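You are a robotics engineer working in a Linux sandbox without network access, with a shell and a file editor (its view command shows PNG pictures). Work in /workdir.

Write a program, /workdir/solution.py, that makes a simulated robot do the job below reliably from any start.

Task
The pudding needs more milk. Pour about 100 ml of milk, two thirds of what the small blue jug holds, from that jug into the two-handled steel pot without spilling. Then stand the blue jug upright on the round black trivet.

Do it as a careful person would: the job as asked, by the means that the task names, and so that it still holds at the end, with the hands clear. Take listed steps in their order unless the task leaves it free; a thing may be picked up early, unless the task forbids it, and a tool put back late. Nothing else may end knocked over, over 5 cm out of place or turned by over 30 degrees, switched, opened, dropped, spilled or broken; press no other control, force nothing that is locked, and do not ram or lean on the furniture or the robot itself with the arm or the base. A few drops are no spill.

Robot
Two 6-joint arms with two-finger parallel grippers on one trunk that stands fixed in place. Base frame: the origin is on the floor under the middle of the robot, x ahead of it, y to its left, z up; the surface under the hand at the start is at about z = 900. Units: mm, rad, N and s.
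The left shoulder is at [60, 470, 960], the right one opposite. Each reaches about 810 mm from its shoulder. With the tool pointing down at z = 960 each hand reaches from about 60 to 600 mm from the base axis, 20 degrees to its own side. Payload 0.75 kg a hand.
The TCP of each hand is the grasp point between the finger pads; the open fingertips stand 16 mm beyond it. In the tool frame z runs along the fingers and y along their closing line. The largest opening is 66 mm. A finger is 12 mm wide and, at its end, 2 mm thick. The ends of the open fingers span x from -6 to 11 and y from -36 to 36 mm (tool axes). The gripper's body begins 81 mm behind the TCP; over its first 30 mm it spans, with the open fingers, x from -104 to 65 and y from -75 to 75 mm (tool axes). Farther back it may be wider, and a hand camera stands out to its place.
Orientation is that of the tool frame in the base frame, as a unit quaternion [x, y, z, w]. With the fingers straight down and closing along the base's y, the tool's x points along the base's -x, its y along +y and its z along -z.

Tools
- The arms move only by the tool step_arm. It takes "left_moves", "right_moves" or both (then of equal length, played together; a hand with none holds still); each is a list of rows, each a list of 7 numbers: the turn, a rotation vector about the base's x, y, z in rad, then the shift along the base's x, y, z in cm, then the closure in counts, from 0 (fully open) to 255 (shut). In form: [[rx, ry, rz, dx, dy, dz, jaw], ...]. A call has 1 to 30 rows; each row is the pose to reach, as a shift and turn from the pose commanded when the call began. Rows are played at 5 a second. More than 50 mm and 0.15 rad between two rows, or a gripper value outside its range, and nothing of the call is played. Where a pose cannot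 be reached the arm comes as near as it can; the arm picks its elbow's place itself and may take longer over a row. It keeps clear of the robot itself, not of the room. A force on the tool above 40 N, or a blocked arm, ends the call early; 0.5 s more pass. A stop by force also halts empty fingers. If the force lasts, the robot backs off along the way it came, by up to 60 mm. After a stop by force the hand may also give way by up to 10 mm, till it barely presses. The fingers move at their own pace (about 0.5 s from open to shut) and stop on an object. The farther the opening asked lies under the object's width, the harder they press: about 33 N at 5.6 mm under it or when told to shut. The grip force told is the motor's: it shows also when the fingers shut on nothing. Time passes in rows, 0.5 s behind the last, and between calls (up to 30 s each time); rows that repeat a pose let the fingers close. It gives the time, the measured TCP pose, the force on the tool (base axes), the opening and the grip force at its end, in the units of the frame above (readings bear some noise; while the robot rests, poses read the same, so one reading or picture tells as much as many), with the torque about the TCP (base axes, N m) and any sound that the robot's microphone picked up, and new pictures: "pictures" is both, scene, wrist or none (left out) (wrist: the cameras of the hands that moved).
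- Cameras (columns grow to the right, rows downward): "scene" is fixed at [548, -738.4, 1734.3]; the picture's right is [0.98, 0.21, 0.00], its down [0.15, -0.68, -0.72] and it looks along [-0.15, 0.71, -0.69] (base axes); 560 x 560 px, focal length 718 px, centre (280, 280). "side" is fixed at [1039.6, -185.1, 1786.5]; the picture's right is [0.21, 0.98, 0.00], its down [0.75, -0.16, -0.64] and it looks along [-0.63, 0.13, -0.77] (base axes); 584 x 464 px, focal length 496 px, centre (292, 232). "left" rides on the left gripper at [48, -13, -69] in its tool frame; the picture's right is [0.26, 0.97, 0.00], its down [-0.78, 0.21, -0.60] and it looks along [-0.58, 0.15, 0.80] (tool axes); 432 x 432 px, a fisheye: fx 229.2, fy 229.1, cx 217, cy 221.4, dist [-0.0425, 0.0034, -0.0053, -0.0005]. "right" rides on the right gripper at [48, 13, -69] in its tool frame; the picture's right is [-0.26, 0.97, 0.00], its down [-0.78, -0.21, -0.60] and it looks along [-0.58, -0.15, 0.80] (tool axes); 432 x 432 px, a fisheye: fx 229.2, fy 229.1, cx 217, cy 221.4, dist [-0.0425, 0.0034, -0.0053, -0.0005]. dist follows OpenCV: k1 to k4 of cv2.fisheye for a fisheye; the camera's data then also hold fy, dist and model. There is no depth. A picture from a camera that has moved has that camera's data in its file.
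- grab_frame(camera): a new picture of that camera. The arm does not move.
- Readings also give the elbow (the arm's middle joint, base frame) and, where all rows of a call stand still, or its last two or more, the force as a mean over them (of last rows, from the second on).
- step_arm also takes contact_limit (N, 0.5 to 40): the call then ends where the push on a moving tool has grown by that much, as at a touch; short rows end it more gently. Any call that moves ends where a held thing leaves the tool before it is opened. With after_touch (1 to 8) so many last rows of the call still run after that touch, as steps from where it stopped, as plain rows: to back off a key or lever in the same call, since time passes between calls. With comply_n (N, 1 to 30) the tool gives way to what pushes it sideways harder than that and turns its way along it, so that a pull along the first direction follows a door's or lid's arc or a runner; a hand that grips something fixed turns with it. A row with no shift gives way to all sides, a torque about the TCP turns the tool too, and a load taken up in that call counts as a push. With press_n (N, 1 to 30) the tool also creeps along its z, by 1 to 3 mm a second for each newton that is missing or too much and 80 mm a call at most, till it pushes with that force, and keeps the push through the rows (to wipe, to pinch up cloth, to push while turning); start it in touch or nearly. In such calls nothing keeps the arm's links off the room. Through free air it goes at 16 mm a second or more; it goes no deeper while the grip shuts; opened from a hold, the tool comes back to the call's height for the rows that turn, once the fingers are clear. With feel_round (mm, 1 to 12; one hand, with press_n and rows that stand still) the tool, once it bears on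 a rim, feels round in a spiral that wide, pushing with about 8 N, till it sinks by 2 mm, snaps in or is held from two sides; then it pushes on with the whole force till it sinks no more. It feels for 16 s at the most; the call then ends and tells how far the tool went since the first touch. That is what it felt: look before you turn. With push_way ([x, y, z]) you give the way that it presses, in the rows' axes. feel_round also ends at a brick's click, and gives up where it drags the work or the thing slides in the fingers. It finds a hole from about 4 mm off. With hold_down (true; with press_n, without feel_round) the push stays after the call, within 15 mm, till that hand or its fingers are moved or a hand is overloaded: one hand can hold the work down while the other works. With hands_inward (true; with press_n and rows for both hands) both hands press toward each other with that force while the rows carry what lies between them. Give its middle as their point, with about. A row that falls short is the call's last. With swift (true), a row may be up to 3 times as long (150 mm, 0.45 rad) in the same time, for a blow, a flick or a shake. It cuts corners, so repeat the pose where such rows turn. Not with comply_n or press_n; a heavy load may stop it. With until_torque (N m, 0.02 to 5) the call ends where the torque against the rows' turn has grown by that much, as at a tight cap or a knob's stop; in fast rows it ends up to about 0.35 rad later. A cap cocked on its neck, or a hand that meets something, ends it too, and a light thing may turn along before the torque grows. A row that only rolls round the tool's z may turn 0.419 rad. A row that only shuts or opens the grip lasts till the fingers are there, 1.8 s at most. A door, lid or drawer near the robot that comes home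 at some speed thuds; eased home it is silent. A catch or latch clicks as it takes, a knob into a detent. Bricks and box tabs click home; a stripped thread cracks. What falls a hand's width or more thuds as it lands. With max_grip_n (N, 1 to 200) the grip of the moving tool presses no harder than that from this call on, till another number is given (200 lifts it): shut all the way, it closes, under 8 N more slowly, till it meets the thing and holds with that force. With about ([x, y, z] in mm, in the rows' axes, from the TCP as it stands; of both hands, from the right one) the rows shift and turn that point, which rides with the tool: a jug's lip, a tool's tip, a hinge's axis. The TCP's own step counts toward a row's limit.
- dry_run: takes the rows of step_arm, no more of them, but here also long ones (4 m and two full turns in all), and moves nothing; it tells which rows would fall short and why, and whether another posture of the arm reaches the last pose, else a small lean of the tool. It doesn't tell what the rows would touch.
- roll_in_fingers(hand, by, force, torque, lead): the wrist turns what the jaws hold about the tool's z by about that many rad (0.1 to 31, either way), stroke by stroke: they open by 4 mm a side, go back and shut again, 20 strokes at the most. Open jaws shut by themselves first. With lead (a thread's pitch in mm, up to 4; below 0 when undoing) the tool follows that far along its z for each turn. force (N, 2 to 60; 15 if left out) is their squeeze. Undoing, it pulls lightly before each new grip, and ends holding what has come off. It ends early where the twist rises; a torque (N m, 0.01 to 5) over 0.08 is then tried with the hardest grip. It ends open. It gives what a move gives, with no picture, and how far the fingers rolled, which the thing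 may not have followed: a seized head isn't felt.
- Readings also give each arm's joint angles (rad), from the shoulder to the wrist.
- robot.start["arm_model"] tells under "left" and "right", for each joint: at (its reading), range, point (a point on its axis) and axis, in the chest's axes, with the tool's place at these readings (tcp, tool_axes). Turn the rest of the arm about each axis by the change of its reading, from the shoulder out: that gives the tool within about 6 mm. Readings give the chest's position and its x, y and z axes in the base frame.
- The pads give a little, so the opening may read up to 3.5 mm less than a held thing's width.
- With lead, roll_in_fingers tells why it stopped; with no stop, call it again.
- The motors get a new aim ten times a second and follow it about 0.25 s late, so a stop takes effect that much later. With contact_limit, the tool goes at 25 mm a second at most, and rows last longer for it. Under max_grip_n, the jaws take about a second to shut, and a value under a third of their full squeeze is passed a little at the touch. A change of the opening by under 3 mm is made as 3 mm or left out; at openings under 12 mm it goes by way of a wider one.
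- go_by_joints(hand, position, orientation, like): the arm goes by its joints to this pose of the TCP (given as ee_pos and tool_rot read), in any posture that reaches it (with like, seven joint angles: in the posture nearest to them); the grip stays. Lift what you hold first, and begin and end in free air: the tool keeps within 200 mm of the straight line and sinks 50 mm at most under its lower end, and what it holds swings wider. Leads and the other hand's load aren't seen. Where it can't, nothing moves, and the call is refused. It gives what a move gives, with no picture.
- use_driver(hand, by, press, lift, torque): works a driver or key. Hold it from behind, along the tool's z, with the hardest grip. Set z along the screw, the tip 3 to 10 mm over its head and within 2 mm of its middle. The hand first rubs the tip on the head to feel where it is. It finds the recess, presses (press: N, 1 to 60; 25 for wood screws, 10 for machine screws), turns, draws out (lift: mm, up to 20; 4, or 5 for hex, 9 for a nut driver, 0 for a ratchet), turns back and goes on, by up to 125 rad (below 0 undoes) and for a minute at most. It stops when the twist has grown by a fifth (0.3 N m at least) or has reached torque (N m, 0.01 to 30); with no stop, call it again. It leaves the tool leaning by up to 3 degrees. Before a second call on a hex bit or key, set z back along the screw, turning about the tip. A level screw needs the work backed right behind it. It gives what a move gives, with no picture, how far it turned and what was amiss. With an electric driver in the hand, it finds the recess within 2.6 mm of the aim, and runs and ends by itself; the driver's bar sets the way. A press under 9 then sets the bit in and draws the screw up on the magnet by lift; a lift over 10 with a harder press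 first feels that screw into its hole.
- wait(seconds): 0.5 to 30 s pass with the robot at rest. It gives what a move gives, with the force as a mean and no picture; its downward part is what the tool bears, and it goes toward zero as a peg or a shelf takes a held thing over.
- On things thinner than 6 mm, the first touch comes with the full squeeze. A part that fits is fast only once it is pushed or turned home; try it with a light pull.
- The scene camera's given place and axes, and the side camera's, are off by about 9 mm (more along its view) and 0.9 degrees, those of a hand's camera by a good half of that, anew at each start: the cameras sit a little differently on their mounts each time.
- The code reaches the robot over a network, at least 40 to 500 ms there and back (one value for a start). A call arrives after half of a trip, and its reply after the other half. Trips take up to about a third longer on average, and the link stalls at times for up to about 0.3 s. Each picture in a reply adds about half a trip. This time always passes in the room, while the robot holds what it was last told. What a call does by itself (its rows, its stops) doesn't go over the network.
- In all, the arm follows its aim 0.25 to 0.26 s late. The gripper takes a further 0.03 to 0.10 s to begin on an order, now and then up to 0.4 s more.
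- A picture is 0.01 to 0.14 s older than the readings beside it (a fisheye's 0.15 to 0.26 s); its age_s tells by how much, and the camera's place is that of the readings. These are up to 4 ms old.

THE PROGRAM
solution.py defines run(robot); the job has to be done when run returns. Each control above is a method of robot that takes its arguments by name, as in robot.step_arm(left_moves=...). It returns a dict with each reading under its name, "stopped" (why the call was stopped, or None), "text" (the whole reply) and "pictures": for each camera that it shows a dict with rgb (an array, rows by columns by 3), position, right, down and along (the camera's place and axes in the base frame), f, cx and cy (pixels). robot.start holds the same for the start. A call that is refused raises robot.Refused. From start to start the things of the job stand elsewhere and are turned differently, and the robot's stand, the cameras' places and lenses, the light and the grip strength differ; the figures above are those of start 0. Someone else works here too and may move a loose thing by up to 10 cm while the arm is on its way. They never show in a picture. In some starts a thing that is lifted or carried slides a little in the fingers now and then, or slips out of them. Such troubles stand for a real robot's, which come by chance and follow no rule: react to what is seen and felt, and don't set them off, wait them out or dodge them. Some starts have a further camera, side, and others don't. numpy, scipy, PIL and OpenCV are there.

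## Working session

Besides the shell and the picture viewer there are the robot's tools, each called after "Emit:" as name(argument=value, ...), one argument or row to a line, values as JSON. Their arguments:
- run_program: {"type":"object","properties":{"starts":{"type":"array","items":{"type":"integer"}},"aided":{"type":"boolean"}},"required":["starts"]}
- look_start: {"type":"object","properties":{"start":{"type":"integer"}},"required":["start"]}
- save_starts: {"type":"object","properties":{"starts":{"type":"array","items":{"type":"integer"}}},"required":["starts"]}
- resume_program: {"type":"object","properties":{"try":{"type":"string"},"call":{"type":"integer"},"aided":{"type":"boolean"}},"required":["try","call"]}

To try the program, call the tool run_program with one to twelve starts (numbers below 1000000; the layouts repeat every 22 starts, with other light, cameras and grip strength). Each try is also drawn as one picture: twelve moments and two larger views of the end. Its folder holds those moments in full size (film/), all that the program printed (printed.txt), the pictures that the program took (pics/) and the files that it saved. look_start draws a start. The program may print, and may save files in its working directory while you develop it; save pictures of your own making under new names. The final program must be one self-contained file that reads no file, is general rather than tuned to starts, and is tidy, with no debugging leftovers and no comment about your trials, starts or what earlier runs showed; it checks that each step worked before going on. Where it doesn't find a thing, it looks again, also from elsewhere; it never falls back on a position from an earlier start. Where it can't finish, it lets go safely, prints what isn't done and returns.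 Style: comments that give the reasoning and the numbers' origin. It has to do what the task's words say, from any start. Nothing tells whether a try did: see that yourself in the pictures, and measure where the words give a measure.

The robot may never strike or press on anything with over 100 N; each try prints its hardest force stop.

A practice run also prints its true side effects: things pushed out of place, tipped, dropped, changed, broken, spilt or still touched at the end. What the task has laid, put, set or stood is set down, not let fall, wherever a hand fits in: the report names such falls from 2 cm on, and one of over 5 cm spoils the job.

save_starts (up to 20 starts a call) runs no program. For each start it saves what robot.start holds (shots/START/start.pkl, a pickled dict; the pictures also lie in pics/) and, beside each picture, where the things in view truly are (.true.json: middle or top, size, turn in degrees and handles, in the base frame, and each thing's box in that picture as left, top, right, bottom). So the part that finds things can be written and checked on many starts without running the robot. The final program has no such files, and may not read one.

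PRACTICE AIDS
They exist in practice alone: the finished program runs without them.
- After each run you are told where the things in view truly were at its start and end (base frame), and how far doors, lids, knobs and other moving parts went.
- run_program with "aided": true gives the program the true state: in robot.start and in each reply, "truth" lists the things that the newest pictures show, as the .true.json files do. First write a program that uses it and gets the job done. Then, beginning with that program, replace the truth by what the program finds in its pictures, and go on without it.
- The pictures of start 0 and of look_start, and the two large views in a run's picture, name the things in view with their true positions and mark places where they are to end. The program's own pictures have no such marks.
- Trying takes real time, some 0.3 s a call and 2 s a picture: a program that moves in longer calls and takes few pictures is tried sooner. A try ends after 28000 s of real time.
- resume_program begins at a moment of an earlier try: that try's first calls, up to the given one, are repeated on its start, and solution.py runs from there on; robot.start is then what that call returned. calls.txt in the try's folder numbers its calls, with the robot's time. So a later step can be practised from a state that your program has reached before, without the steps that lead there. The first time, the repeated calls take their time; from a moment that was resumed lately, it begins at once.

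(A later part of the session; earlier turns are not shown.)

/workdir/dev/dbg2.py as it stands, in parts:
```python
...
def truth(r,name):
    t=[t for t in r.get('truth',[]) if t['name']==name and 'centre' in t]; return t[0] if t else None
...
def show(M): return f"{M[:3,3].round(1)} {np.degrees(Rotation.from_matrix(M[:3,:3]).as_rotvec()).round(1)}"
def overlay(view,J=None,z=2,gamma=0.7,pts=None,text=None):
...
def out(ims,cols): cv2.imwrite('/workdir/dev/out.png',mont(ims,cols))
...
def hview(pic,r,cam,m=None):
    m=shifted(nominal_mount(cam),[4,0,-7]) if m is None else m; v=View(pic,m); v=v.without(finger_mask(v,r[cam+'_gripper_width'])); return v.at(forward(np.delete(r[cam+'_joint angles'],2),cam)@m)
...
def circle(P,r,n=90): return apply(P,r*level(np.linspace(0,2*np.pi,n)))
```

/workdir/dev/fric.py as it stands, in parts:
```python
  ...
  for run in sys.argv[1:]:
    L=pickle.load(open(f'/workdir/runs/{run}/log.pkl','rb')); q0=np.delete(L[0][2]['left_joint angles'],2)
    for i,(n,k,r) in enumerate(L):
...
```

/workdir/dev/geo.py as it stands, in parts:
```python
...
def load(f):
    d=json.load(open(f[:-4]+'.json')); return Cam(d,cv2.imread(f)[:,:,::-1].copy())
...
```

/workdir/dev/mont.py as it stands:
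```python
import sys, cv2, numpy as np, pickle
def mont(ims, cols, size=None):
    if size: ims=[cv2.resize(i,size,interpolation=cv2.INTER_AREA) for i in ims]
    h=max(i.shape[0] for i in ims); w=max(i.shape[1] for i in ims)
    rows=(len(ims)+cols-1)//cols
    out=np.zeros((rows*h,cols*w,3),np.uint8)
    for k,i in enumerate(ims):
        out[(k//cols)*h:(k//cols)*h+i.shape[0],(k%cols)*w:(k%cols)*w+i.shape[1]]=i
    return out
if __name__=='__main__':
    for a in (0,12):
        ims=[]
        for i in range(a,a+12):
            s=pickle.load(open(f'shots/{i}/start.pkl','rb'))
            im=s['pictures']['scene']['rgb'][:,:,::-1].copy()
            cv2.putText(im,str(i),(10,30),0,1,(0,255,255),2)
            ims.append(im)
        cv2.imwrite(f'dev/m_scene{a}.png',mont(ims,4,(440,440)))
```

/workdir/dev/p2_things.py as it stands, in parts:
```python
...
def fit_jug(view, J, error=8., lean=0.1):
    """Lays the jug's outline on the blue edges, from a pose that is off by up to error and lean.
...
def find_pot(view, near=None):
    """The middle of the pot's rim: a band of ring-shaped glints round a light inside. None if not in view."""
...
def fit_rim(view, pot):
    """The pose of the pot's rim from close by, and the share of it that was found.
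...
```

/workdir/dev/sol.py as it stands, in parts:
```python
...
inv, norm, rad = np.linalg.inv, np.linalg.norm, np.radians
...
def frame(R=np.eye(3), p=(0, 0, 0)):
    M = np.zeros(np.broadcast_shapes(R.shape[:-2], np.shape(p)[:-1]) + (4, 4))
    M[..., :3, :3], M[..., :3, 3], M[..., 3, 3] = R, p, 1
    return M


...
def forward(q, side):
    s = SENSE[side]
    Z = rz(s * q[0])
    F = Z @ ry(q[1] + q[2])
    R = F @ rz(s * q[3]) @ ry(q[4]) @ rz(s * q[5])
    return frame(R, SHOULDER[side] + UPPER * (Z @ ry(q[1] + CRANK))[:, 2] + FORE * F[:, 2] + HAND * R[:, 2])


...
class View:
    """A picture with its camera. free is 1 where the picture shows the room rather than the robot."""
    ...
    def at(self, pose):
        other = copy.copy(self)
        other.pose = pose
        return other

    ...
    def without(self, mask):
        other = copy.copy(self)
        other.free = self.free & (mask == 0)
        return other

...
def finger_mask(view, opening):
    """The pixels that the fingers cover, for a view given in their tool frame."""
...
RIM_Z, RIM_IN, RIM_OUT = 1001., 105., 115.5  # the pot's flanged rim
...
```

Emit:
run_program(
  starts=[0,5],
  aided=true,
)

```text
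start 0: the program ran to its end; ended at 1499 s after 630 calls; force stops 0; side effects: cream jug tipped; spilled 49 ml or g; something was spilt; picture: runs/013_start0/film.png
truly, at the start (base frame, mm): milk jug middle [365.0, 111.0, 950.0], turned 125.0 degrees; steel pot middle [580.0, -70.0, 951.0], turned -90.0 degrees; trivet top [584.0, 285.0, 918.0], turned 0.0 degrees; ramekin middle [647.0, -525.0, 932.0], turned -53.0 degrees; ramekin middle [647.0, -395.0, 932.0], turned -90.0 degrees; trivet middle [584.0, 285.0, 909.0], turned 0.0 degrees
truly, at the end (base frame, mm): milk jug middle [415.0, 55.0, 929.0], turned 140.0 degrees; steel pot middle [580.0, -70.0, 951.0], turned -90.0 degrees; trivet top [584.0, 285.0, 918.0], turned 0.0 degrees; trivet middle [584.0, 285.0, 909.0], turned 0.0 degrees; ramekin middle [647.0, -525.0, 932.0], turned -53.0 degrees; ramekin middle [647.0, -395.0, 932.0], turned -90.0 degrees
truly, parts that move: top baking drawer unit drawer slides from 0 (shut) to 470 (open) mm: 0 at the start, 0 to 0 on the way, 0 at the end; second baking drawer unit drawer slides from 0 (shut) to 470 (open) mm: 0 at the start, 0 to 0 on the way, 0 at the end; oven temperature dial turns from 0 (shut) to 260 (open) degrees: 0 at the start, 0 to 0 on the way, 0 at the end; kitchen scale tare button slides from 0 (shut) to 2 (open) mm: -0 at the start, -0 to -0 on the way, -0 at the end; front right knob turns from 0 (shut) to 160 (open) degrees: 0 at the start, 0 to 0 on the way, 0 at the end; back right knob turns from 0 (shut) to 160 (open) degrees: 0 at the start, 0 to 0 on the way, 0 at the end
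Hitch: stopped in row 7 (left hand): the held thing left the tool; the commanded pose is now the measured one
Hitch: the jug is not standing where it was
Hitch: the jug is not standing where it was
Hitch: the jug is not standing where it was
Hitch: the jug is not standing where it was
Hitch: the jug is not standing where it was
Hitch: the jug is not standing where it was
Hitch: the jug is not standing where it was
Hitch: the jug is not standing where it was
Hitch: the jug is not standing where it was
Hitch: the jug is not standing where it was
Hitch: the jug is not standing where it was
Hitch: the jug is not standing where it was
Hitch: the jug is not standing where it was
Hitch: the jug is not standing where it was
Hitch: the jug is not standing where it was
Hitch: the jug is not standing where it was
Hitch: the jug is not standing where it was
Hitch: the jug is not standing where it was
Hitch: the jug is not standing where it was
Hitch: the jug is not standing where it was
Hitch: the jug is not standing where it was
Hitch: the jug is not standing where it was
Hitch: the jug is not standing where it was

start 5: the program ran to its end; ended at 881 s after 377 calls; force stops 0; side effects: cream jug is still touched; picture: runs/013_start5/film.png
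truly, at the start (base frame, mm): milk jug middle [436.0, 242.0, 950.0], turned -88.0 degrees; steel pot middle [517.0, -31.0, 951.0], turned -81.0 degrees; trivet top [594.0, 324.0, 918.0], turned -78.0 degrees; ramekin middle [597.0, -475.0, 932.0], turned -53.0 degrees; ramekin middle [597.0, -345.0, 932.0], turned -90.0 degrees; ramekin middle [597.0, -605.0, 932.0], turned -16.0 degrees; trivet middle [594.0, 324.0, 909.0], turned -78.0 degrees; wooden tray middle [662.0, -475.0, 931.0], turned -90.0 degrees
truly, at the end (base frame, mm): milk jug middle [306.0, 511.0, 1134.0], turned 11.0 degrees; steel pot middle [517.0, -31.0, 951.0], turned -81.0 degrees; trivet top [594.0, 324.0, 918.0], turned -78.0 degrees; ramekin middle [597.0, -475.0, 932.0], turned -53.0 degrees; ramekin middle [597.0, -345.0, 932.0], turned -90.0 degrees; ramekin middle [597.0, -605.0, 932.0], turned -16.0 degrees; trivet middle [594.0, 324.0, 909.0], turned -78.0 degrees; wooden tray middle [662.0, -475.0, 931.0], turned -90.0 degrees; front right knob middle [643.0, 617.0, 921.0], turned to 0.0 degrees (shut 0.0, open 160.0)
truly, parts that move: top baking drawer unit drawer slides from 0 (shut) to 470 (open) mm: 0 at the start, 0 to 0 on the way, 0 at the end; oven temperature dial turns from 0 (shut) to 260 (open) degrees: 0 at the start, 0 to 0 on the way, 0 at the end; front right knob turns from 0 (shut) to 160 (open) degrees: 0 at the start, 0 to 0 on the way, 0 at the end; second baking drawer unit drawer slides from 0 (shut) to 470 (open) mm: 0 at the start, 0 to 0 on the way, 0 at the end; kitchen scale tare button slides from 0 (shut) to 2 (open) mm: -0 at the start, -0 to -0 on the way, -0 at the end
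Hitch: the idle hand cannot make out the jug over the pot
Hitch: the idle hand cannot make out the jug over the pot
Hitch: the idle hand cannot make out the jug over the pot
Hitch: the pot is not where it was
Hitch: the pot is not where it was
Hitch: the pot is not where it was
Hitch: the pot is not where it was
Hitch: the pot is not where it was
Hitch: the idle hand cannot make out the jug over the pot
Hitch: the idle hand cannot make out the jug over the pot
Hitch: the pot is not where it was
Hitch: the pot is not where it was
Hitch: the idle hand cannot make out the jug over the pot
Hitch: the pot is not where it was
Hitch: the idle hand cannot make out the jug over the pot
Hitch: the idle hand cannot make out the jug over the pot
Hitch: the pot is not where it was
Hitch: the idle hand cannot make out the jug over the pot
Hitch: the idle hand cannot make out the jug over the pot
Hitch: the idle hand cannot make out the jug over the pot
Hitch: the pot is not where it was
Hitch: the pot is not where it was
Hitch: the idle hand cannot make out the jug over the pot
Hitch: the idle hand cannot make out the jug over the pot
Hitch: the pot is not where it was
Hitch: the idle hand cannot make out the jug over the pot
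Hitch: the idle hand cannot make out the jug over the pot
Hitch: the pot is not where it was
Hitch: the idle hand cannot make out the jug over the pot
```

```bash
cd /workdir/runs; grep -v "^[0-9]* [0-9]*s \(fit_jug\|find_pot\|find_trivet\)" 013_start0/log.txt | head -75 | cut -c1-260
```

```text
1 0s find_jug ([357.7 102.5 901.2] [ -1.   -0.5 -55.6], 0.972) 
2 4s face None left [ 323.5  149.6 1091.7] [ 85.9 132.2 -10.4] ease 104
3 4s find_jug ([387.3 110.3 902.5] [  3.5   0.1 -56. ], 0.988) 
3 4s sight [387.3 110.4 902.5] [  3.5   0.1 -56. ] mid [372. 116. 950.] yaw 124 tilt 0.0 | true [365.0, 111.0, 950.0] yaw 125.0 tilt 0 F18
3 4s milk_level 56.189 
3 4s gauge 150.948 
4 4s refind_jug ([357.9 102.  901.8] [ -1.   -0.6 -55.6], 0.961) 
4 4s survey True pot [ 586.  -70. 1001.] trivet [596. 282. 918.] | [[580.0, -70.0, 951.0], [584.0, 285.0, 909.0]]
6 15s face None right [ 328.8 -166.5 1158.8] [-82.6 132.4   9.8] ease 67
7 15s fit_rim ([583.4 -87.5 992.1] [0.7 0.3 0. ], 0.583) 
7 15s find_ears 1.466 
7 15s find_bare array(1021, 3) 
7 15s plan (Leg(16 left [ 13.7 -23.6  84.5] [-42.4 153.7   0.6] to [ 348.     -2.   1000.     -1.83    0.  ]), False) 
10 26s find_mount ([ 48.1 -15.  -63.7] [-31.2 -23.4  72.3], 0.976) 
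10 26s refind_jug ([388.  105.8 902.5] [  3.7  -0.5 -55.9], 0.938) 
10 26s sight [388.  105.8 902.5] [  3.7  -0.5 -55.9] mid [372. 113. 950.] yaw 124 tilt 0.0 | true [365.0, 111.0, 950.0] yaw 125.0 tilt 0 F17
27 47s check_hold None grasp [ 14.7 -21.7  84.9] [-45.1 154.2  -0.3] open 4.5 askew [0. 0. 0.] [0. 0. 0.] mid [374. 116. 956.] yaw 122 tilt 5.3 | true [367.0, 114.0, 951.0] yaw 123.0 tilt 1 F21
29 50s check_hold None grasp [ 15.2 -21.6  86. ] [-49.1 156.7   0.5] open 4.2 askew [-5.27  0.07  0.  ] [-1.14 -0.96  5.07] mid [373. 111. 982.] yaw 120 tilt 2.5 | true [369.0, 110.0, 983.0] yaw 120.0 tilt 4 F14
30 50s refind_jug ([387.6 100.2 930.9] [ -0.6  -5.  -61.7], 0.734) 
30 50s survey True pot [ 584.  -74. 1001.] trivet [592. 276. 918.] | [[580.0, -70.0, 951.0], [584.0, 285.0, 909.0]]
30 50s plan (Leg(-0 left [ 15.2 -21.6  86. ] [-49.1 156.7   0.5] to [ 348.     -2.   1000.     -1.83    0.  ]), False) 
32 55s check_hold None grasp [ 15.1 -21.5  86. ] [-49.1 156.7   0.5] open 4.1 askew [-5.27  0.07  0.  ] [-1.14 -0.96  5.07] mid [352.  18. 998.] yaw 75 tilt 0.3 | true [347.0, 15.0, 1000.0] yaw 75.0 tilt 2 F29
45 73s touch_down None [323.23 -12.55 989.31] [-6.4, 10.5, -11.8]
51 81s refind_jug ([362.7   5.8 900. ] [   3.8    1.  -105.6], 0.939) 
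51 81s sight [362.7   5.8 900. ] [   3.8    1.  -105.6] mid [361.  15. 950.] yaw 74 tilt 0.0 | true [355.0, 12.0, 950.0] yaw 74.0 tilt 0 F29
52 81s refind_jug ([353.6  -4.3 896.8] [  -0.2   -1.6 -106.2], 0.916) 
52 81s survey True pot [ 586.  -70. 1001.] trivet [596. 280. 918.] | [[580.0, -70.0, 951.0], [584.0, 285.0, 909.0]]
52 81s plan (Leg(16 right [  0.  -27.3  84.5] [172.4  -1.3 -30.4] to [ 579.15  -69.41 1101.54   -2.06    1.27]), True) 
56 96s find_mount ([ 41.4  18.  -57.8] [-25.8 -33.5 100.6], 0.951) 
56 96s refind_jug ([346.1  -8.6 899.2] [  -2.5    1.3 -107.6], 0.892) 
56 96s sight [346.1  -8.6 899.2] [  -2.5    1.3 -107.6] mid [358.  10. 950.] yaw 72 tilt 0.0 | true [355.0, 12.0, 950.0] yaw 74.0 tilt 0 F22
73 118s check_hold None grasp [ -0.8 -26.9  83.9] [171.7  -2.2 -30.2] open 5.1 askew [0. 0. 0.] [0. 0. 0.] mid [357.   9. 950.] yaw 73 tilt 1.4 | true [355.0, 12.0, 951.0] yaw 76.0 tilt 1 F21
75 121s check_hold None grasp [ -0.8 -26.9  83.7] [171.6  -1.9 -30. ] open 5.1 askew [-0.97 -0.96 -0.  ] [ 0.37  0.08 -0.29] mid [358.   7. 991.] yaw 72 tilt 0.8 | true [356.0, 10.0, 991.0] yaw 75.0 tilt 1 F15
76 121s refind_jug ([359.1  -6.6 942.6] [   1.4   -1.6 -106.1], 0.693) 
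76 121s survey True pot [ 582.  -76. 1001.] trivet [590. 272. 918.] | [[580.0, -70.0, 951.0], [584.0, 285.0, 909.0]]
76 121s plan (Leg(19 right [ -0.8 -26.9  83.7] [171.6  -1.9 -30. ] to [ 575.15  -75.38 1101.05   -2.06    1.27]), True) 
79 128s check_hold None grasp [ -0.2 -27.5  83.8] [172.2  -1.2 -29.9] open 5.1 askew [-0.97 -0.96 -0.  ] [ 0.37  0.08 -0.29] mid [ 407. -193. 1091.] yaw 62 tilt 12.2 | true [405.0, -192.0, 1091.0] yaw 65.0 tilt 12 F23
83 147s face None left [ 377.9   17.1 1143.7] [130.8 -60.1  91.9] ease 45
84 147s fit_rim ([ 588.8  -69.9 1014. ] [ 2.8 -2.4  0. ], 0.700) 
84 147s refind_jug ([ 582.9  -27.8 1055.9] [  47.7   19.5 -102.7], 0.914) 
84 147s fit_rim ([ 585.8  -69.5 1018.8] [ 0.6 -2.2  0. ], 0.483) 
84 147s watch 0.738 deg 42.3 lip [-44. -43.  85.] askew [-6.59 -6.69 -5.73] [-1.31  3.65  5.87] mid [ 567.  -50. 1087.] yaw 74 tilt 42.8 | true [562.0, -42.0, 1091.0] yaw 74.0 tilt 42 F24
86 152s refind_jug ([ 620.2    8.2 1064. ] [  52.1   29.6 -109. ], 0.964) 
86 152s fit_rim ([ 582.3  -68.  1021.9] [-0.5 -1.4  0. ], 0.400) 
86 152s watch 0.877 deg 50.3 lip [ -9. -13.  77.] askew [-6.2  -7.39 -4.96] [-3.96  7.05 10.43] mid [ 609.  -24. 1089.] yaw 61 tilt 50.3 | true [600.0, -13.0, 1096.0] yaw 61.0 tilt 48 F26
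88 155s refind_jug ([ 622.9   18.1 1054.6] [  58.7   32.1 -106.6], 0.993) 
88 155s fit_rim ([ 588.   -67.8 1016.4] [ 0.4 -3.4  0. ], 0.433) 
88 155s watch 0.952 deg 54.5 lip [-12.  -4.  63.] askew [-6.48 -4.96 -4.77] [-0.4   3.28  6.3 ] mid [ 605.  -17. 1080.] yaw 60 tilt 54.5 | true [599.0, -8.0, 1085.0] yaw 61.0 tilt 54 F28
90 159s refind_jug ([ 621.4   18.5 1071.4] [  69.2   37.  -100.5], 0.978) 
90 159s fit_rim ([ 589.4  -66.3 1011.6] [ 2.3 -2.2  0. ], 0.383) 
90 159s watch 1.115 deg 63.9 lip [-16.  -6.  66.] askew [-9.45 -4.28 -3.92] [2.45 1.05 4.39] mid [ 597.  -20. 1095.] yaw 67 tilt 63.9 | true [594.0, -14.0, 1096.0] yaw 65.0 tilt 65 F25
92 162s refind_jug ([ 625.3   14.5 1089.3] [ 75.8  44.  -98.5], 0.902) 
92 162s fit_rim ([ 589.2  -66.6 1014.5] [ 0.9 -3.3  0. ], 0.417) 
92 162s watch 1.264 deg 72.4 lip [-11. -11.  66.] askew [-7.32 -4.77 -3.27] [0.49 1.2  9.02] mid [ 603.  -31. 1105.] yaw 56 tilt 72.4 | true [597.0, -23.0, 1108.0] yaw 59.0 tilt 72 F6
94 170s refind_jug ([ 626.2   14.4 1088. ] [ 75.8  43.9 -98.9], 0.880) 
94 170s fit_rim ([ 589.6  -65.9 1013.8] [ 1.3 -2.8  0. ], 0.467) 
94 170s watch 1.258 deg 72.1 lip [-12. -11.  66.] askew [-7.91 -4.63 -2.98] [1.26 0.87 9.42] mid [ 602.  -31. 1104.] yaw 57 tilt 72.1 | true [597.0, -24.0, 1107.0] yaw 59.0 tilt 72 F4
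101 195s check_hold None grasp [ -3.4 -26.7  85.3] [173.  -13.1 -27.2] open 4.3 askew [-0.97 -0.96 -0.  ] [ 0.37  0.08 -0.29] mid [ 406. -189. 1095.] yaw 70 tilt 15.0 | true [405.0, -189.0, 1095.0] yaw 72.0 tilt 15 F28
102 195s refind_jug ([ 406.3 -195.8 1039.1] [  16.5    5.  -108.6], 0.722) 
102 195s survey True pot [ 584.  -74. 1001.] trivet [592. 276. 918.] | [[580.0, -70.0, 951.0], [584.0, 285.0, 909.0]]
102 195s plan (Leg(4 right [ -3.4 -26.7  85.3] [173.  -13.1 -27.2] to [ 348.     -2.   1000.     -1.57    0.  ]), False) 
105 202s check_hold None grasp [ -3.  -26.6  85. ] [172.9 -10.9 -26.9] open 4.3 askew [-0.97 -0.96 -0.  ] [ 0.37  0.08 -0.29] mid [349.  18. 992.] yaw 88 tilt 0.3 | true [346.0, 21.0, 992.0] yaw 91.0 tilt 1 F28
114 215s touch_down None [323.07  -0.73 985.57] [9.5, 14.0, 3.8]
120 224s refind_jug ([345.3  -3.5 898.4] [ -2.2   1.3 -88.7], 0.938) 
120 224s sight [345.3  -3.5 898.4] [ -2.2   1.3 -88.7] mid [352.  17. 950.] yaw 91 tilt 0.0 | true [349.0, 18.0, 950.0] yaw 93.0 tilt 0 F25
121 224s refind_jug ([353.8  -0.4 899. ] [ -0.3  -1.6 -87.9], 0.934) 
121 224s survey True pot [ 582.  -74. 1001.] trivet [590. 274. 918.] | [[580.0, -70.0, 951.0], [584.0, 285.0, 909.0]]
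123 234s face None right [ 320.3  -81.1 1092.3] [-104.4  -99.7  -59.4] ease 50
124 234s find_jug ([344.7  -0.3 897.1] [ -1.8   2.4 -88.4], 0.929) 
124 234s sight [344.7  -0.3 897.1] [ -1.8   2.5 -88.4] mid [353.  17. 950.] yaw 92 tilt 0.0 | true [349.0, 18.0, 950.0] yaw 93.0 tilt 0 F21
124 234s milk_level 26.471 
124 234s gauge 55.412 
124 234s plan (Leg(4 left [ 13.7 -23.6  84.5] [-40.8 146.1   3.4] to [ 590.    274.   1018.     -0.79    0.  ]), True) 
128 249s find_mount ([ 48.2 -14.9 -63.7] [-31.2 -23.5  72.3], 0.951) 
128 249s refind_jug ([358.7   8.7 897.8] [  3.9   0.8 -88.2], 0.948) 
```

View /workdir/runs/013_start0/film.png

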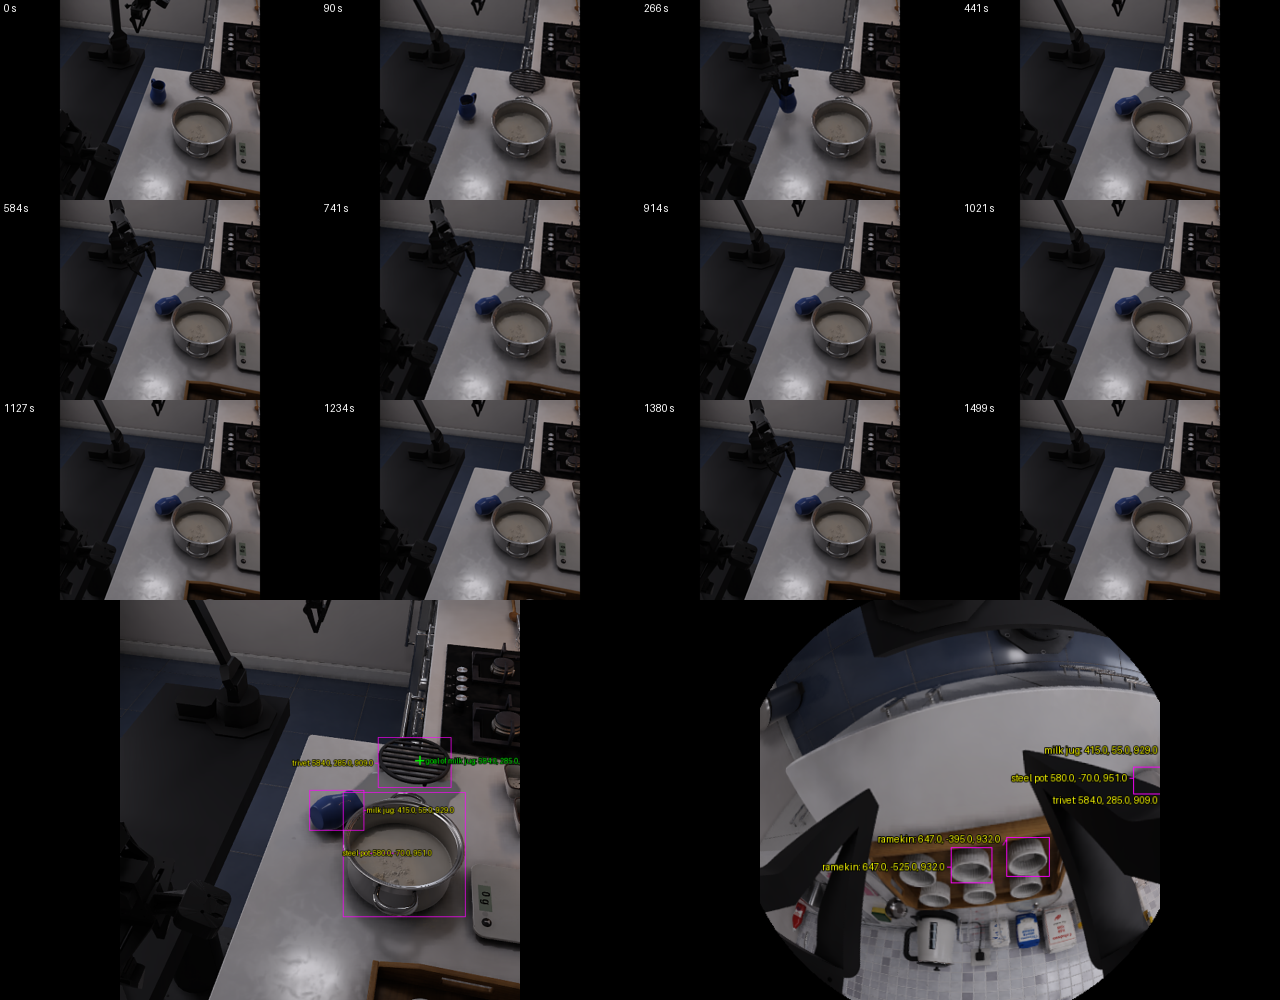

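```bash
cd /workdir/runs; awk '$1>=128 && $1<=160' 013_start0/log.txt | cut -c1-250; echo; grep -v "^[0-9]* [0-9]*s \(find_trivet\)" 013_start5/log.txt | head -48 | cut -c1-230
```

```text
128 249s find_mount ([ 48.2 -14.9 -63.7] [-31.2 -23.5  72.3], 0.951) 
128 249s refind_jug ([358.7   8.7 897.8] [  3.9   0.8 -88.2], 0.948) 
128 249s sight [358.7   8.7 897.8] [  3.9   0.8 -88.2] mid [353.  19. 950.] yaw 92 tilt 0.0 | true [349.0, 18.0, 950.0] yaw 93.0 tilt 0 F19
130 252s fit_jug ([357.1   5.5 900.3] [  3.8   0.5 -88.3], 0.885) 
132 254s fit_jug ([356.5   4.  901.4] [  3.7   0.6 -88.4], 0.852) 
137 260s fit_jug ([355.5   2.8 902.8] [  1.7  -2.3 -88.9], 0.888) 
139 263s fit_jug ([357.9   5.8 903. ] [  4.4  -3.9 -85. ], 0.870) 
139 263s check_hold None grasp [ 14.8 -21.3  81.9] [-38.4 150.8  -1. ] open 5.8 askew [-5.27  0.07  0.  ] [-1.14 -0.96  5.07] mid [349.  22. 947.] yaw 95 tilt 2.4 | true [347.0, 22.0, 951.0] yaw 97.0 tilt 4 F19
141 266s fit_jug ([361.2   3.5 942.4] [  4.5  -4.6 -86.9], 0.880) 
141 266s check_hold None grasp [ 15.1 -21.3  82.1] [-41.4 151.3  -1. ] open 5.3 askew [-4.77  2.37  0.  ] [-1.77 -0.17  2.52] mid [352.  21. 989.] yaw 93 tilt 0.7 | true [350.0, 20.0, 989.0] yaw 94.0 tilt 4 F14
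142 266s refind_jug ([355.8  -0.2 937.7] [ -0.5  -5.7 -85.6], 0.720) 
142 266s find_pot [ 584.  -74. 1001.] 
142 266s find_trivet [592. 276. 918.] 
142 266s survey True pot [ 584.  -74. 1001.] trivet [592. 276. 918.] | [[580.0, -70.0, 951.0], [584.0, 285.0, 909.0]]
142 266s plan (Leg(9 left [ 15.1 -21.3  82.1] [-41.4 151.3  -1. ] to [ 582.61  279.43 1018.     -1.05    0.  ]), True) 
147 276s find_jug ([426.2  44.3 902.7] [-1.8  1.  64.1], 0.243) 
148 276s find_jug ([408.5  37.4 890.1] [   0.3    1.6 -146.8], 0.242) 
150 283s find_jug ([412.3  36.8 899.3] [   0.9   -5.  -177. ], 0.239) 
151 283s find_jug ([428.9  51.7 898.5] [  0.    3.2 177.6], 0.276) 
152 287s face None left [ 312.9  330.9 1182.7] [ 61.  147.1  -5.1] ease 73
153 287s find_jug ([412.5 114.4 896.6] [-0.8  1.2 66.4], 0.460) 
154 290s face None left [ 377.9  201.1 1180.3] [ 74.4 142.5  -6. ] ease 27
155 290s find_jug ([425.9  49.6 902. ] [  1.1   3.  -82.4], 0.206) 
156 293s face None left [ 305.2  129.6 1186. ] [ 91.5 132.1 -10.7] ease 23
157 293s find_jug ([464.8  69.8 898.5] [  0.6   0.  -58.2], 0.259) 
159 302s face None right [ 310.2 -337.  1187.9] [-60.3 148.6   3.6] ease 67
160 302s find_jug (None, 0.000) 

1 0s find_jug ([423.5 267.7 891.2] [ 0.3 -1.1 91.5], 1.000) 
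2 4s face None left [ 373.3  294.3 1085. ] [ 58.8 144.8  -5.1] ease 125
3 4s find_jug ([426.5 248.8 893. ] [-1.   5.2 94.3], 0.984) 
3 4s fit_jug ([426.5 248.8 893. ] [-1.   5.3 94.3], 0.979) 
3 4s sight [426.5 248.8 893. ] [-1.   5.3 94.3] mid [436. 244. 950.] yaw -86 tilt 0.0 | true [436.0, 242.0, 950.0] yaw -88.0 tilt 0 F15
3 4s milk_level 57.204 
3 4s gauge 153.893 
4 4s refind_jug ([423.5 266.9 890.5] [ 0.4 -1.2 91.6], 1.000) 
4 4s find_pot [ 516.  -30. 1001.] 
4 4s survey True pot [ 516.  -30. 1001.] trivet [598. 330. 918.] | [[517.0, -31.0, 951.0], [594.0, 324.0, 909.0]]
6 13s face None right [ 275.7 -137.3 1159.4] [-91.9 126.7  12.1] ease 72
7 13s find_pot [ 514.  -24. 1001.] 
7 13s fit_rim ([522.7 -21.4 995.2] [ 1.5 -1.   0. ], 0.517) 
7 13s find_ears 1.676 
7 13s find_bare array(1445, 3) 
7 13s plan (Leg(11 left [ 0.  27.3 84.5] [-172.4   -1.3   30.4] to [ 489.04   -7.51 1100.88   -4.41    1.26]), True) 
10 23s find_mount ([ 43.9 -11.4 -75.2] [-31.9 -23.8  72.6], 0.927) 
10 23s refind_jug ([431.8 251.5 905. ] [-0.8  3.4 95. ], 0.936) 
10 23s sight [431.8 251.5 905. ] [-0.8  3.4 95. ] mid [437. 240. 950.] yaw -85 tilt 0.0 | true [436.0, 242.0, 950.0] yaw -88.0 tilt 0 F17
13 27s fit_jug ([433.3 252.7 905.7] [-0.9  3.7 95.1], 0.943) 
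18 33s fit_jug ([433.6 253.8 905. ] [-0.8  3.6 95.3], 0.854) 
23 39s fit_jug ([434.3 255.5 905.2] [-0.7  3.4 94.9], 0.915) 
25 42s fit_jug ([432.7 257.4 906.2] [-1.9  3.4 99.7], 0.935) 
25 42s check_hold None grasp [ 1.2 26.7 82.9] [-170.9    4.2   28.1] open 5.1 askew [0. 0. 0.] [0. 0. 0.] mid [436. 242. 957.] yaw -80 tilt 3.4 | true [435.0, 244.0, 951.0] yaw -84.0 tilt 1 F18
27 45s fit_jug ([430.9 258.2 943.3] [-0.1  4.  99.7], 0.910) 
27 45s check_hold None grasp [ 1.4 26.9 83.1] [-171.1    4.5   28.3] open 5.1 askew [ 3.22  1.1  -0.  ] [0.18 0.99 6.  ] mid [436. 244. 987.] yaw -80 tilt 1.7 | true [436.0, 245.0, 988.0] yaw -83.0 tilt 1 F12
28 45s refind_jug ([434.8 259.6 932.9] [ 0.1 -0.3 97.3], 0.677) 
28 45s find_pot None 
29 45s refind_jug ([427.  265.5 945.1] [-0.7 -0.1 87. ], 0.662) 
29 45s find_pot [ 520.  -42. 1001.] 
29 45s survey True pot [ 520.  -42. 1001.] trivet [596. 322. 918.] | [[517.0, -31.0, 951.0], [594.0, 324.0, 909.0]]
29 45s plan (Leg(8 left [ 1.4 26.9 83.1] [-171.1    4.5   28.3] to [ 495.03  -18.58 1100.77   -4.24    1.26]), True) 
32 52s fit_jug ([ 347.7  135.2 1041.6] [-12.7  12.1 116.8], 0.902) 
32 52s check_hold None grasp [ 1.7 27.1 83.5] [-171.5    5.    28.3] open 5.1 askew [ 3.22  1.1  -0.  ] [0.18 0.99 6.  ] mid [ 354.  133. 1088.] yaw -63 tilt 12.5 | true [354.0, 132.0, 1090.0] yaw -66.0 tilt 14 F14
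35 63s face None right [ 387.7 -133.1 1194. ] [-70.  119.   13.8] ease 58
36 63s find_pot [ 484.  -82. 1001.] 
36 63s fit_rim ([498.5 -71.6 987.3] [ 2.7 -4.3  0. ], 0.367) 
36 63s refind_jug ([ 495.2  -54.1 1046.9] [-40.5  21.8 108.7], 0.861) 
36 63s fit_rim ([498.3 -69.8 992.6] [ 4.7 -2.7  0. ], 0.267) 
36 63s   ! watch the idle hand cannot make out the jug over the pot
40 76s fit_jug ([ 348.6  134.5 1048.1] [-13.1  12.8 118.5], 0.925) 
40 76s check_hold None grasp [ 3.2 27.1 84.2] [-171.9    8.2   27.5] open 4.8 askew [ 3.22  1.1  -0.  ] [0.18 0.99 6.  ] mid [ 355.  133. 1094.] yaw -61 tilt 13.1 | true [355.0, 132.0, 1097.0] yaw -64.0 tilt 14 F22
41 76s refind_jug ([ 350.5  136.3 1042.9] [-15.7   8.2 115.4], 0.672) 
41 76s find_pot [ 518.  -28. 1001.] 
41 76s survey True pot [ 518.  -28. 1001.] trivet [600. 330. 918.] | [[517.0, -31.0, 951.0], [594.0, 324.0, 909.0]]
41 76s plan (Leg(11 left [ 3.2 27.1 84.2] [-171.9    8.2   27.5] to [ 502.92  -15.91 1101.84   -4.23    1.26]), True) 
43 78s fit_jug ([ 350.5  139.2 1044.3] [-12.9  11.4 117.4], 0.912) 
43 78s check_hold None grasp [ 3.4 27.2 84.3] [-171.9    8.7   27.5] open 4.8 askew [ 3.22  1.1  -0.  ] [0.18 0.99 6.  ] mid [ 356.  137. 1090.] yaw -62 tilt 12.3 | true [357.0, 136.0, 1093.0] yaw -65.0 tilt 14 F10
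```

```bash
cd /workdir/dev; cat > calls.py <<'EOF'
from dbg2 import *
L=pickle.load(open(f'/workdir/runs/{sys.argv[1]}/log.pkl','rb'))
for i in range(int(sys.argv[2]),int(sys.argv[3])+1):
    k,a,r=L[i]
    if k=='step_arm':
        s='left' if 'left_moves' in a else 'right'; m=np.array(a[s+'_moves'])
        print(i,s,len(m),'rows last',m[-1],'t',r['time_s'],r[s+'_ee_pos'],'F',r[s+'_contact_force'],'w',r[s+'_gripper_width'],'f',r[s+'_finger_force'],r['stopped'] or '',[l for l in r['text'].split('\n') if 'sound' in l or 'hear' in l])
    else:
        t=truth(r,'milk jug'); print(i,k,a,t and (t['centre'],t.get('tilt')))
EOF
python calls.py 013_start0 137 147; python - <<'EOF'
import pickle
L=pickle.load(open('/workdir/runs/013_start0/log.pkl','rb'))
print(L[143][2]['text'])
EOF
ls /workdir/runs/013_start0 /workdir/runs/013_start0/film; sed -n 138,148p /workdir/runs/013_start0/calls.txt | cut -c1-200
```

```text
137 grab_frame {'camera': 'left'} ([348.0, 21.0, 950.0], 3)
138 left 6 rows last [  0.   0.   0.   0.   0.   0. 255.] t 263.0 [330.1, -11.4, 983.4] F [5.4, -10.1, -0.2] w 5.8 f 32.6  []
139 grab_frame {'camera': 'left'} ([347.0, 22.0, 951.0], 4)
140 left 9 rows last [ -0.01  -0.01   0.     0.06  -0.05   4.98 255.  ] t 266.2 [332.5, -12.3, 1021.7] F [-2.7, 5.3, -12.9] w 5.3 f 33.2  []
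141 grab_frame {'camera': 'left'} ([350.0, 20.0, 989.0], 4)
142 grab_frame {'camera': 'scene'} ([350.0, 20.0, 990.0], 4)
143 left 12 rows last [  0.01   0.01   0.16   8.32   9.51   0.1  255.  ] t 270.1 [378.6, 38.6, 1031.0] F [5.4, -9.4, 5.8] w 0.0 f 26.1 stopped in row 7 (left hand): the held thing left the tool; the commanded pose is now the measured one []
144 left 6 rows last [  0.   0.   0.   0.   0.   0. 150.] t 272.3 [378.6, 38.7, 1030.6] F [5.2, -7.2, 4.5] w 26.9 f 0.0  []
145 left 3 rows last [ -0.01  -0.01  -0.    -0.36   0.54   2.08 150.  ] t 273.7 [376.3, 42.7, 1035.5] F [1.2, 0.8, -8.9] w 26.9 f 0.1  []
146 left 6 rows last [ 0.01  0.01  0.   -1.65  2.23  1.97  0.  ] t 275.8 [360.8, 63.6, 1063.4] F [11.6, -16.3, 4.1] w 66.0 f 0.1  []
147 grab_frame {'camera': 'scene'} ([415.0, 55.0, 929.0], 96)
time_s: 270.1
left_ee_pos: [378.6, 38.6, 1031.0]
left_tool_rot: [0.43, 0.875, -0.115, 0.191]
left_contact_force: [5.4, -9.4, 5.8]
left_wrist_torque: [0.4, 0.17, 0.0]
left_gripper_width: 0.0
left_finger_force: 26.1
left_joint angles: [0.923, 0.318, 0.0, 1.307, 0.037, 1.07, -0.003]
left_elbow: [150.9, 350.2, 1226.9]
right_ee_pos: [296.8, -468.5, 1167.1]
right_tool_rot: [-0.004, 1.0, 0.008, 0.011]
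right_contact_force: [-0.6, 1.3, -2.4]
right_wrist_torque: [-0.11, -0.33, -0.07]
right_gripper_width: 66.0
right_finger_force: 0.0
right_joint angles: [-0.007, -0.356, 0.0, 1.571, 0.017, 1.906, -0.012]
right_elbow: [11.1, -469.9, 1262.0]
left joints allow a turn about the tool's z of: [2.967, -2.967]
chest position: [0.1, -0.1, 960.1]
chest axes: [[1.0, 0.0, 0.0], [0.0, 1.0, 0.0], [0.0, 0.0, 1.0]]
stopped in row 7 (left hand): the held thing left the tool; the commanded pose is now the measured one
/workdir/runs/013_start0:
calls.txt
film
film.png
log.pkl
log.txt
pics
printed.txt
solution.py

/workdir/runs/013_start0/film:
00_0s.png
01_90s.png
02_266s.png
03_441s.png
04_584s.png
05_741s.png
06_914s.png
07_1021s.png
08_1127s.png
09_1234s.png
10_1380s.png
11_1499s.png
138 263.0 s step_arm
139 263.4 s grab_frame
140 266.2 s step_arm
141 266.5 s grab_frame
142 267.0 s grab_frame
143 270.1 s step_arm
144 272.3 s step_arm
145 273.7 s step_arm
146 275.8 s step_arm
147 276.1 s grab_frame
148 276.7 s grab_frame
```

```bash
cd /workdir/dev; cat > ../solution.py <<'EOF'
import sys, pickle; sys.path.insert(0,'/workdir/dev')
from dbg2 import *
def run(robot):
    L=pickle.load(open('/workdir/runs/013_start0/log.pkl','rb'))
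    rows=np.array(L[143][1]['left_moves']); print(rows.round(3))
    prev=np.zeros(7); mount=L[141][2]['view'][1]; H=None; ims=[]
    J=frame(Rotation.from_rotvec(rad([4.5,-4.6,-86.9])).as_matrix(),[361.2,3.5,942.4]); H=inv(forward(np.delete(L[140][2]['left_joint angles'],2),'left'))@J
    for row in rows:
        d=row-prev; d[6]=255; prev=row
        r=robot.step_arm(left_moves=[d.tolist()],pictures='wrist'); v=hview(r['pictures']['left'],r,'left',mount); M=forward(np.delete(r['left_joint angles'],2),'left')
        J,q=fit_jug(v,M@H); t=truth(r,'milk jug')
        print(r['time_s'],r['left_gripper_width'],r['left_finger_force'],show(inv(J)@M),round(q,2),t and (t['centre'],t['tilt']),r['stopped'])
        ims.append(overlay(v,J,z=1))
        if r['stopped']: break
    out(ims[-6:],3)
EOF
```

```text
(no output)
```

Emit:
resume_program(
  try="013_start0",
  call=142,
  aided=true,
)

```text
start 0: the program ran to its end; ended at 273 s after 4 calls; force stops 0; side effects: none; picture: runs/014_start0/film.png
truly, at the start (base frame, mm): milk jug middle [365.0, 111.0, 950.0], turned 125.0 degrees; steel pot middle [580.0, -70.0, 951.0], turned -90.0 degrees; trivet top [584.0, 285.0, 918.0], turned 0.0 degrees; ramekin middle [647.0, -525.0, 932.0], turned -53.0 degrees; ramekin middle [647.0, -395.0, 932.0], turned -90.0 degrees; trivet middle [584.0, 285.0, 909.0], turned 0.0 degrees
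truly, at the end (base frame, mm): milk jug middle [347.0, -4.0, 950.0], turned 87.0 degrees; steel pot middle [580.0, -70.0, 951.0], turned -90.0 degrees; trivet top [584.0, 285.0, 918.0], turned 0.0 degrees; top baking drawer unit drawer middle [529.0, 28.0, 779.0], slid to 0.0 (shut 0.0, open 470.0); trivet middle [584.0, 285.0, 909.0], turned 0.0 degrees; ramekin middle [647.0, -525.0, 932.0], turned -53.0 degrees; ramekin middle [647.0, -395.0, 932.0], turned -90.0 degrees; second baking drawer unit drawer middle [529.0, 28.0, 635.0], slid to 0.0 (shut 0.0, open 470.0)
truly, parts that move: top baking drawer unit drawer slides from 0 (shut) to 470 (open) mm: 0 at the start, 0 to 0 on the way, 0 at the end; second baking drawer unit drawer slides from 0 (shut) to 470 (open) mm: 0 at the start, 0 to 0 on the way, 0 at the end; oven temperature dial turns from 0 (shut) to 260 (open) degrees: 0 at the start, 0 to 0 on the way, 0 at the end; kitchen scale tare button slides from 0 (shut) to 2 (open) mm: -0 at the start, -0 to -0 on the way, -0 at the end; front right knob turns from 0 (shut) to 160 (open) degrees: 0 at the start, 0 to 0 on the way, 0 at the end; back right knob turns from 0 (shut) to 160 (open) degrees: 0 at the start, 0 to 0 on the way, 0 at the end
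[[  0.01   0.01   0.01   0.51   0.97  -0.26 255.  ]
 [  0.01   0.02   0.02   1.26   1.83  -0.05 255.  ]
 [  0.01   0.02   0.04   2.02   2.69   0.07 255.  ]
 [  0.     0.01   0.05   2.9    3.4    0.16 255.  ]
 [  0.     0.01   0.07   3.67   4.28   0.15 255.  ]
 [  0.     0.01   0.08   4.45   5.15   0.14 255.  ]
 [  0.     0.01   0.1    5.22   6.02   0.13 255.  ]
 [  0.     0.01   0.12   6.     6.89   0.12 255.  ]
 [  0.01   0.01   0.13   6.77   7.76   0.11 255.  ]
 [  0.01   0.01   0.15   7.54   8.63   0.11 255.  ]
 [  0.01   0.01   0.16   8.32   9.51   0.1  255.  ]
 [  0.01   0.01   0.16   8.32   9.51   0.1  255.  ]]
268.5 5.3 33.1 [ 15.1 -21.4  82.2] [-41.4 151.2  -1. ] 0.89 ([354.0, 28.0, 987.0], 3) None
269.7 5.3 32.7 [ 15.1 -21.5  82.1] [-41.3 151.3  -0.8] 0.86 ([362.0, 36.0, 990.0], 4) None
270.9 8.8 0.0 [ 13.5 -14.4  74.2] [-33.9 155.9  -1.5] 0.06 ([361.0, 17.0, 950.0], 25) None
272.5 0.0 25.4 [ 16.8 -22.9  79.3] [-41.4 151.   -0.9] 0.02 ([347.0, -4.0, 950.0], 0) stopped in row 1 (left hand): the held thing left the tool; the commanded pose is now the measured one
```

```bash
cd /workdir/dev; cat >> dbg2.py <<'EOF'

def logged(run,by=None):
    L=pickle.load(open(f'/workdir/runs/{run}/log.pkl','rb')); res=[]
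    for i,(k,a,r) in enumerate(L):
        if 'view' in r and (by is None or r.get('by') in by):
            pose,mount,op=r['view']; v=View(r['pictures'][a['camera']],mount)
            x,y=np.moveaxis((np.indices(v.free.shape)[::-1].T.swapaxes(0,1)-v.c)/v.f,-1,0)
            res.append((i,v.without(finger_mask(v,op)|(np.hypot(x,y)>1)|(y>0.63)).at(pose),r))
    return res
EOF
cat > t9.py <<'EOF'
from dbg2 import *
ims=[]
for run,idx in (('013_start0',[7,84,92]),('013_start5',[7,36,None])):
    V=logged(run,('watch','scout')); pot=np.r_[truth(pickle.load(open(f'/workdir/runs/{run}/log.pkl','rb'))[0][2],'steel pot')['centre'][:2],RIM_Z]
    for i,v,r in V:
        if i in idx:
            p=find_pot(v,pot); rim,q=fit_rim(v,p); im=overlay(v,z=2,pts=np.r_[circle(rim,RIM_IN,60),circle(rim,RIM_OUT,60)],text=f'{i} {q:.2f}'); ims.append(im[:600,100:800])
out(ims,2)
EOF
python t9.py
```

```text
(no output)
```

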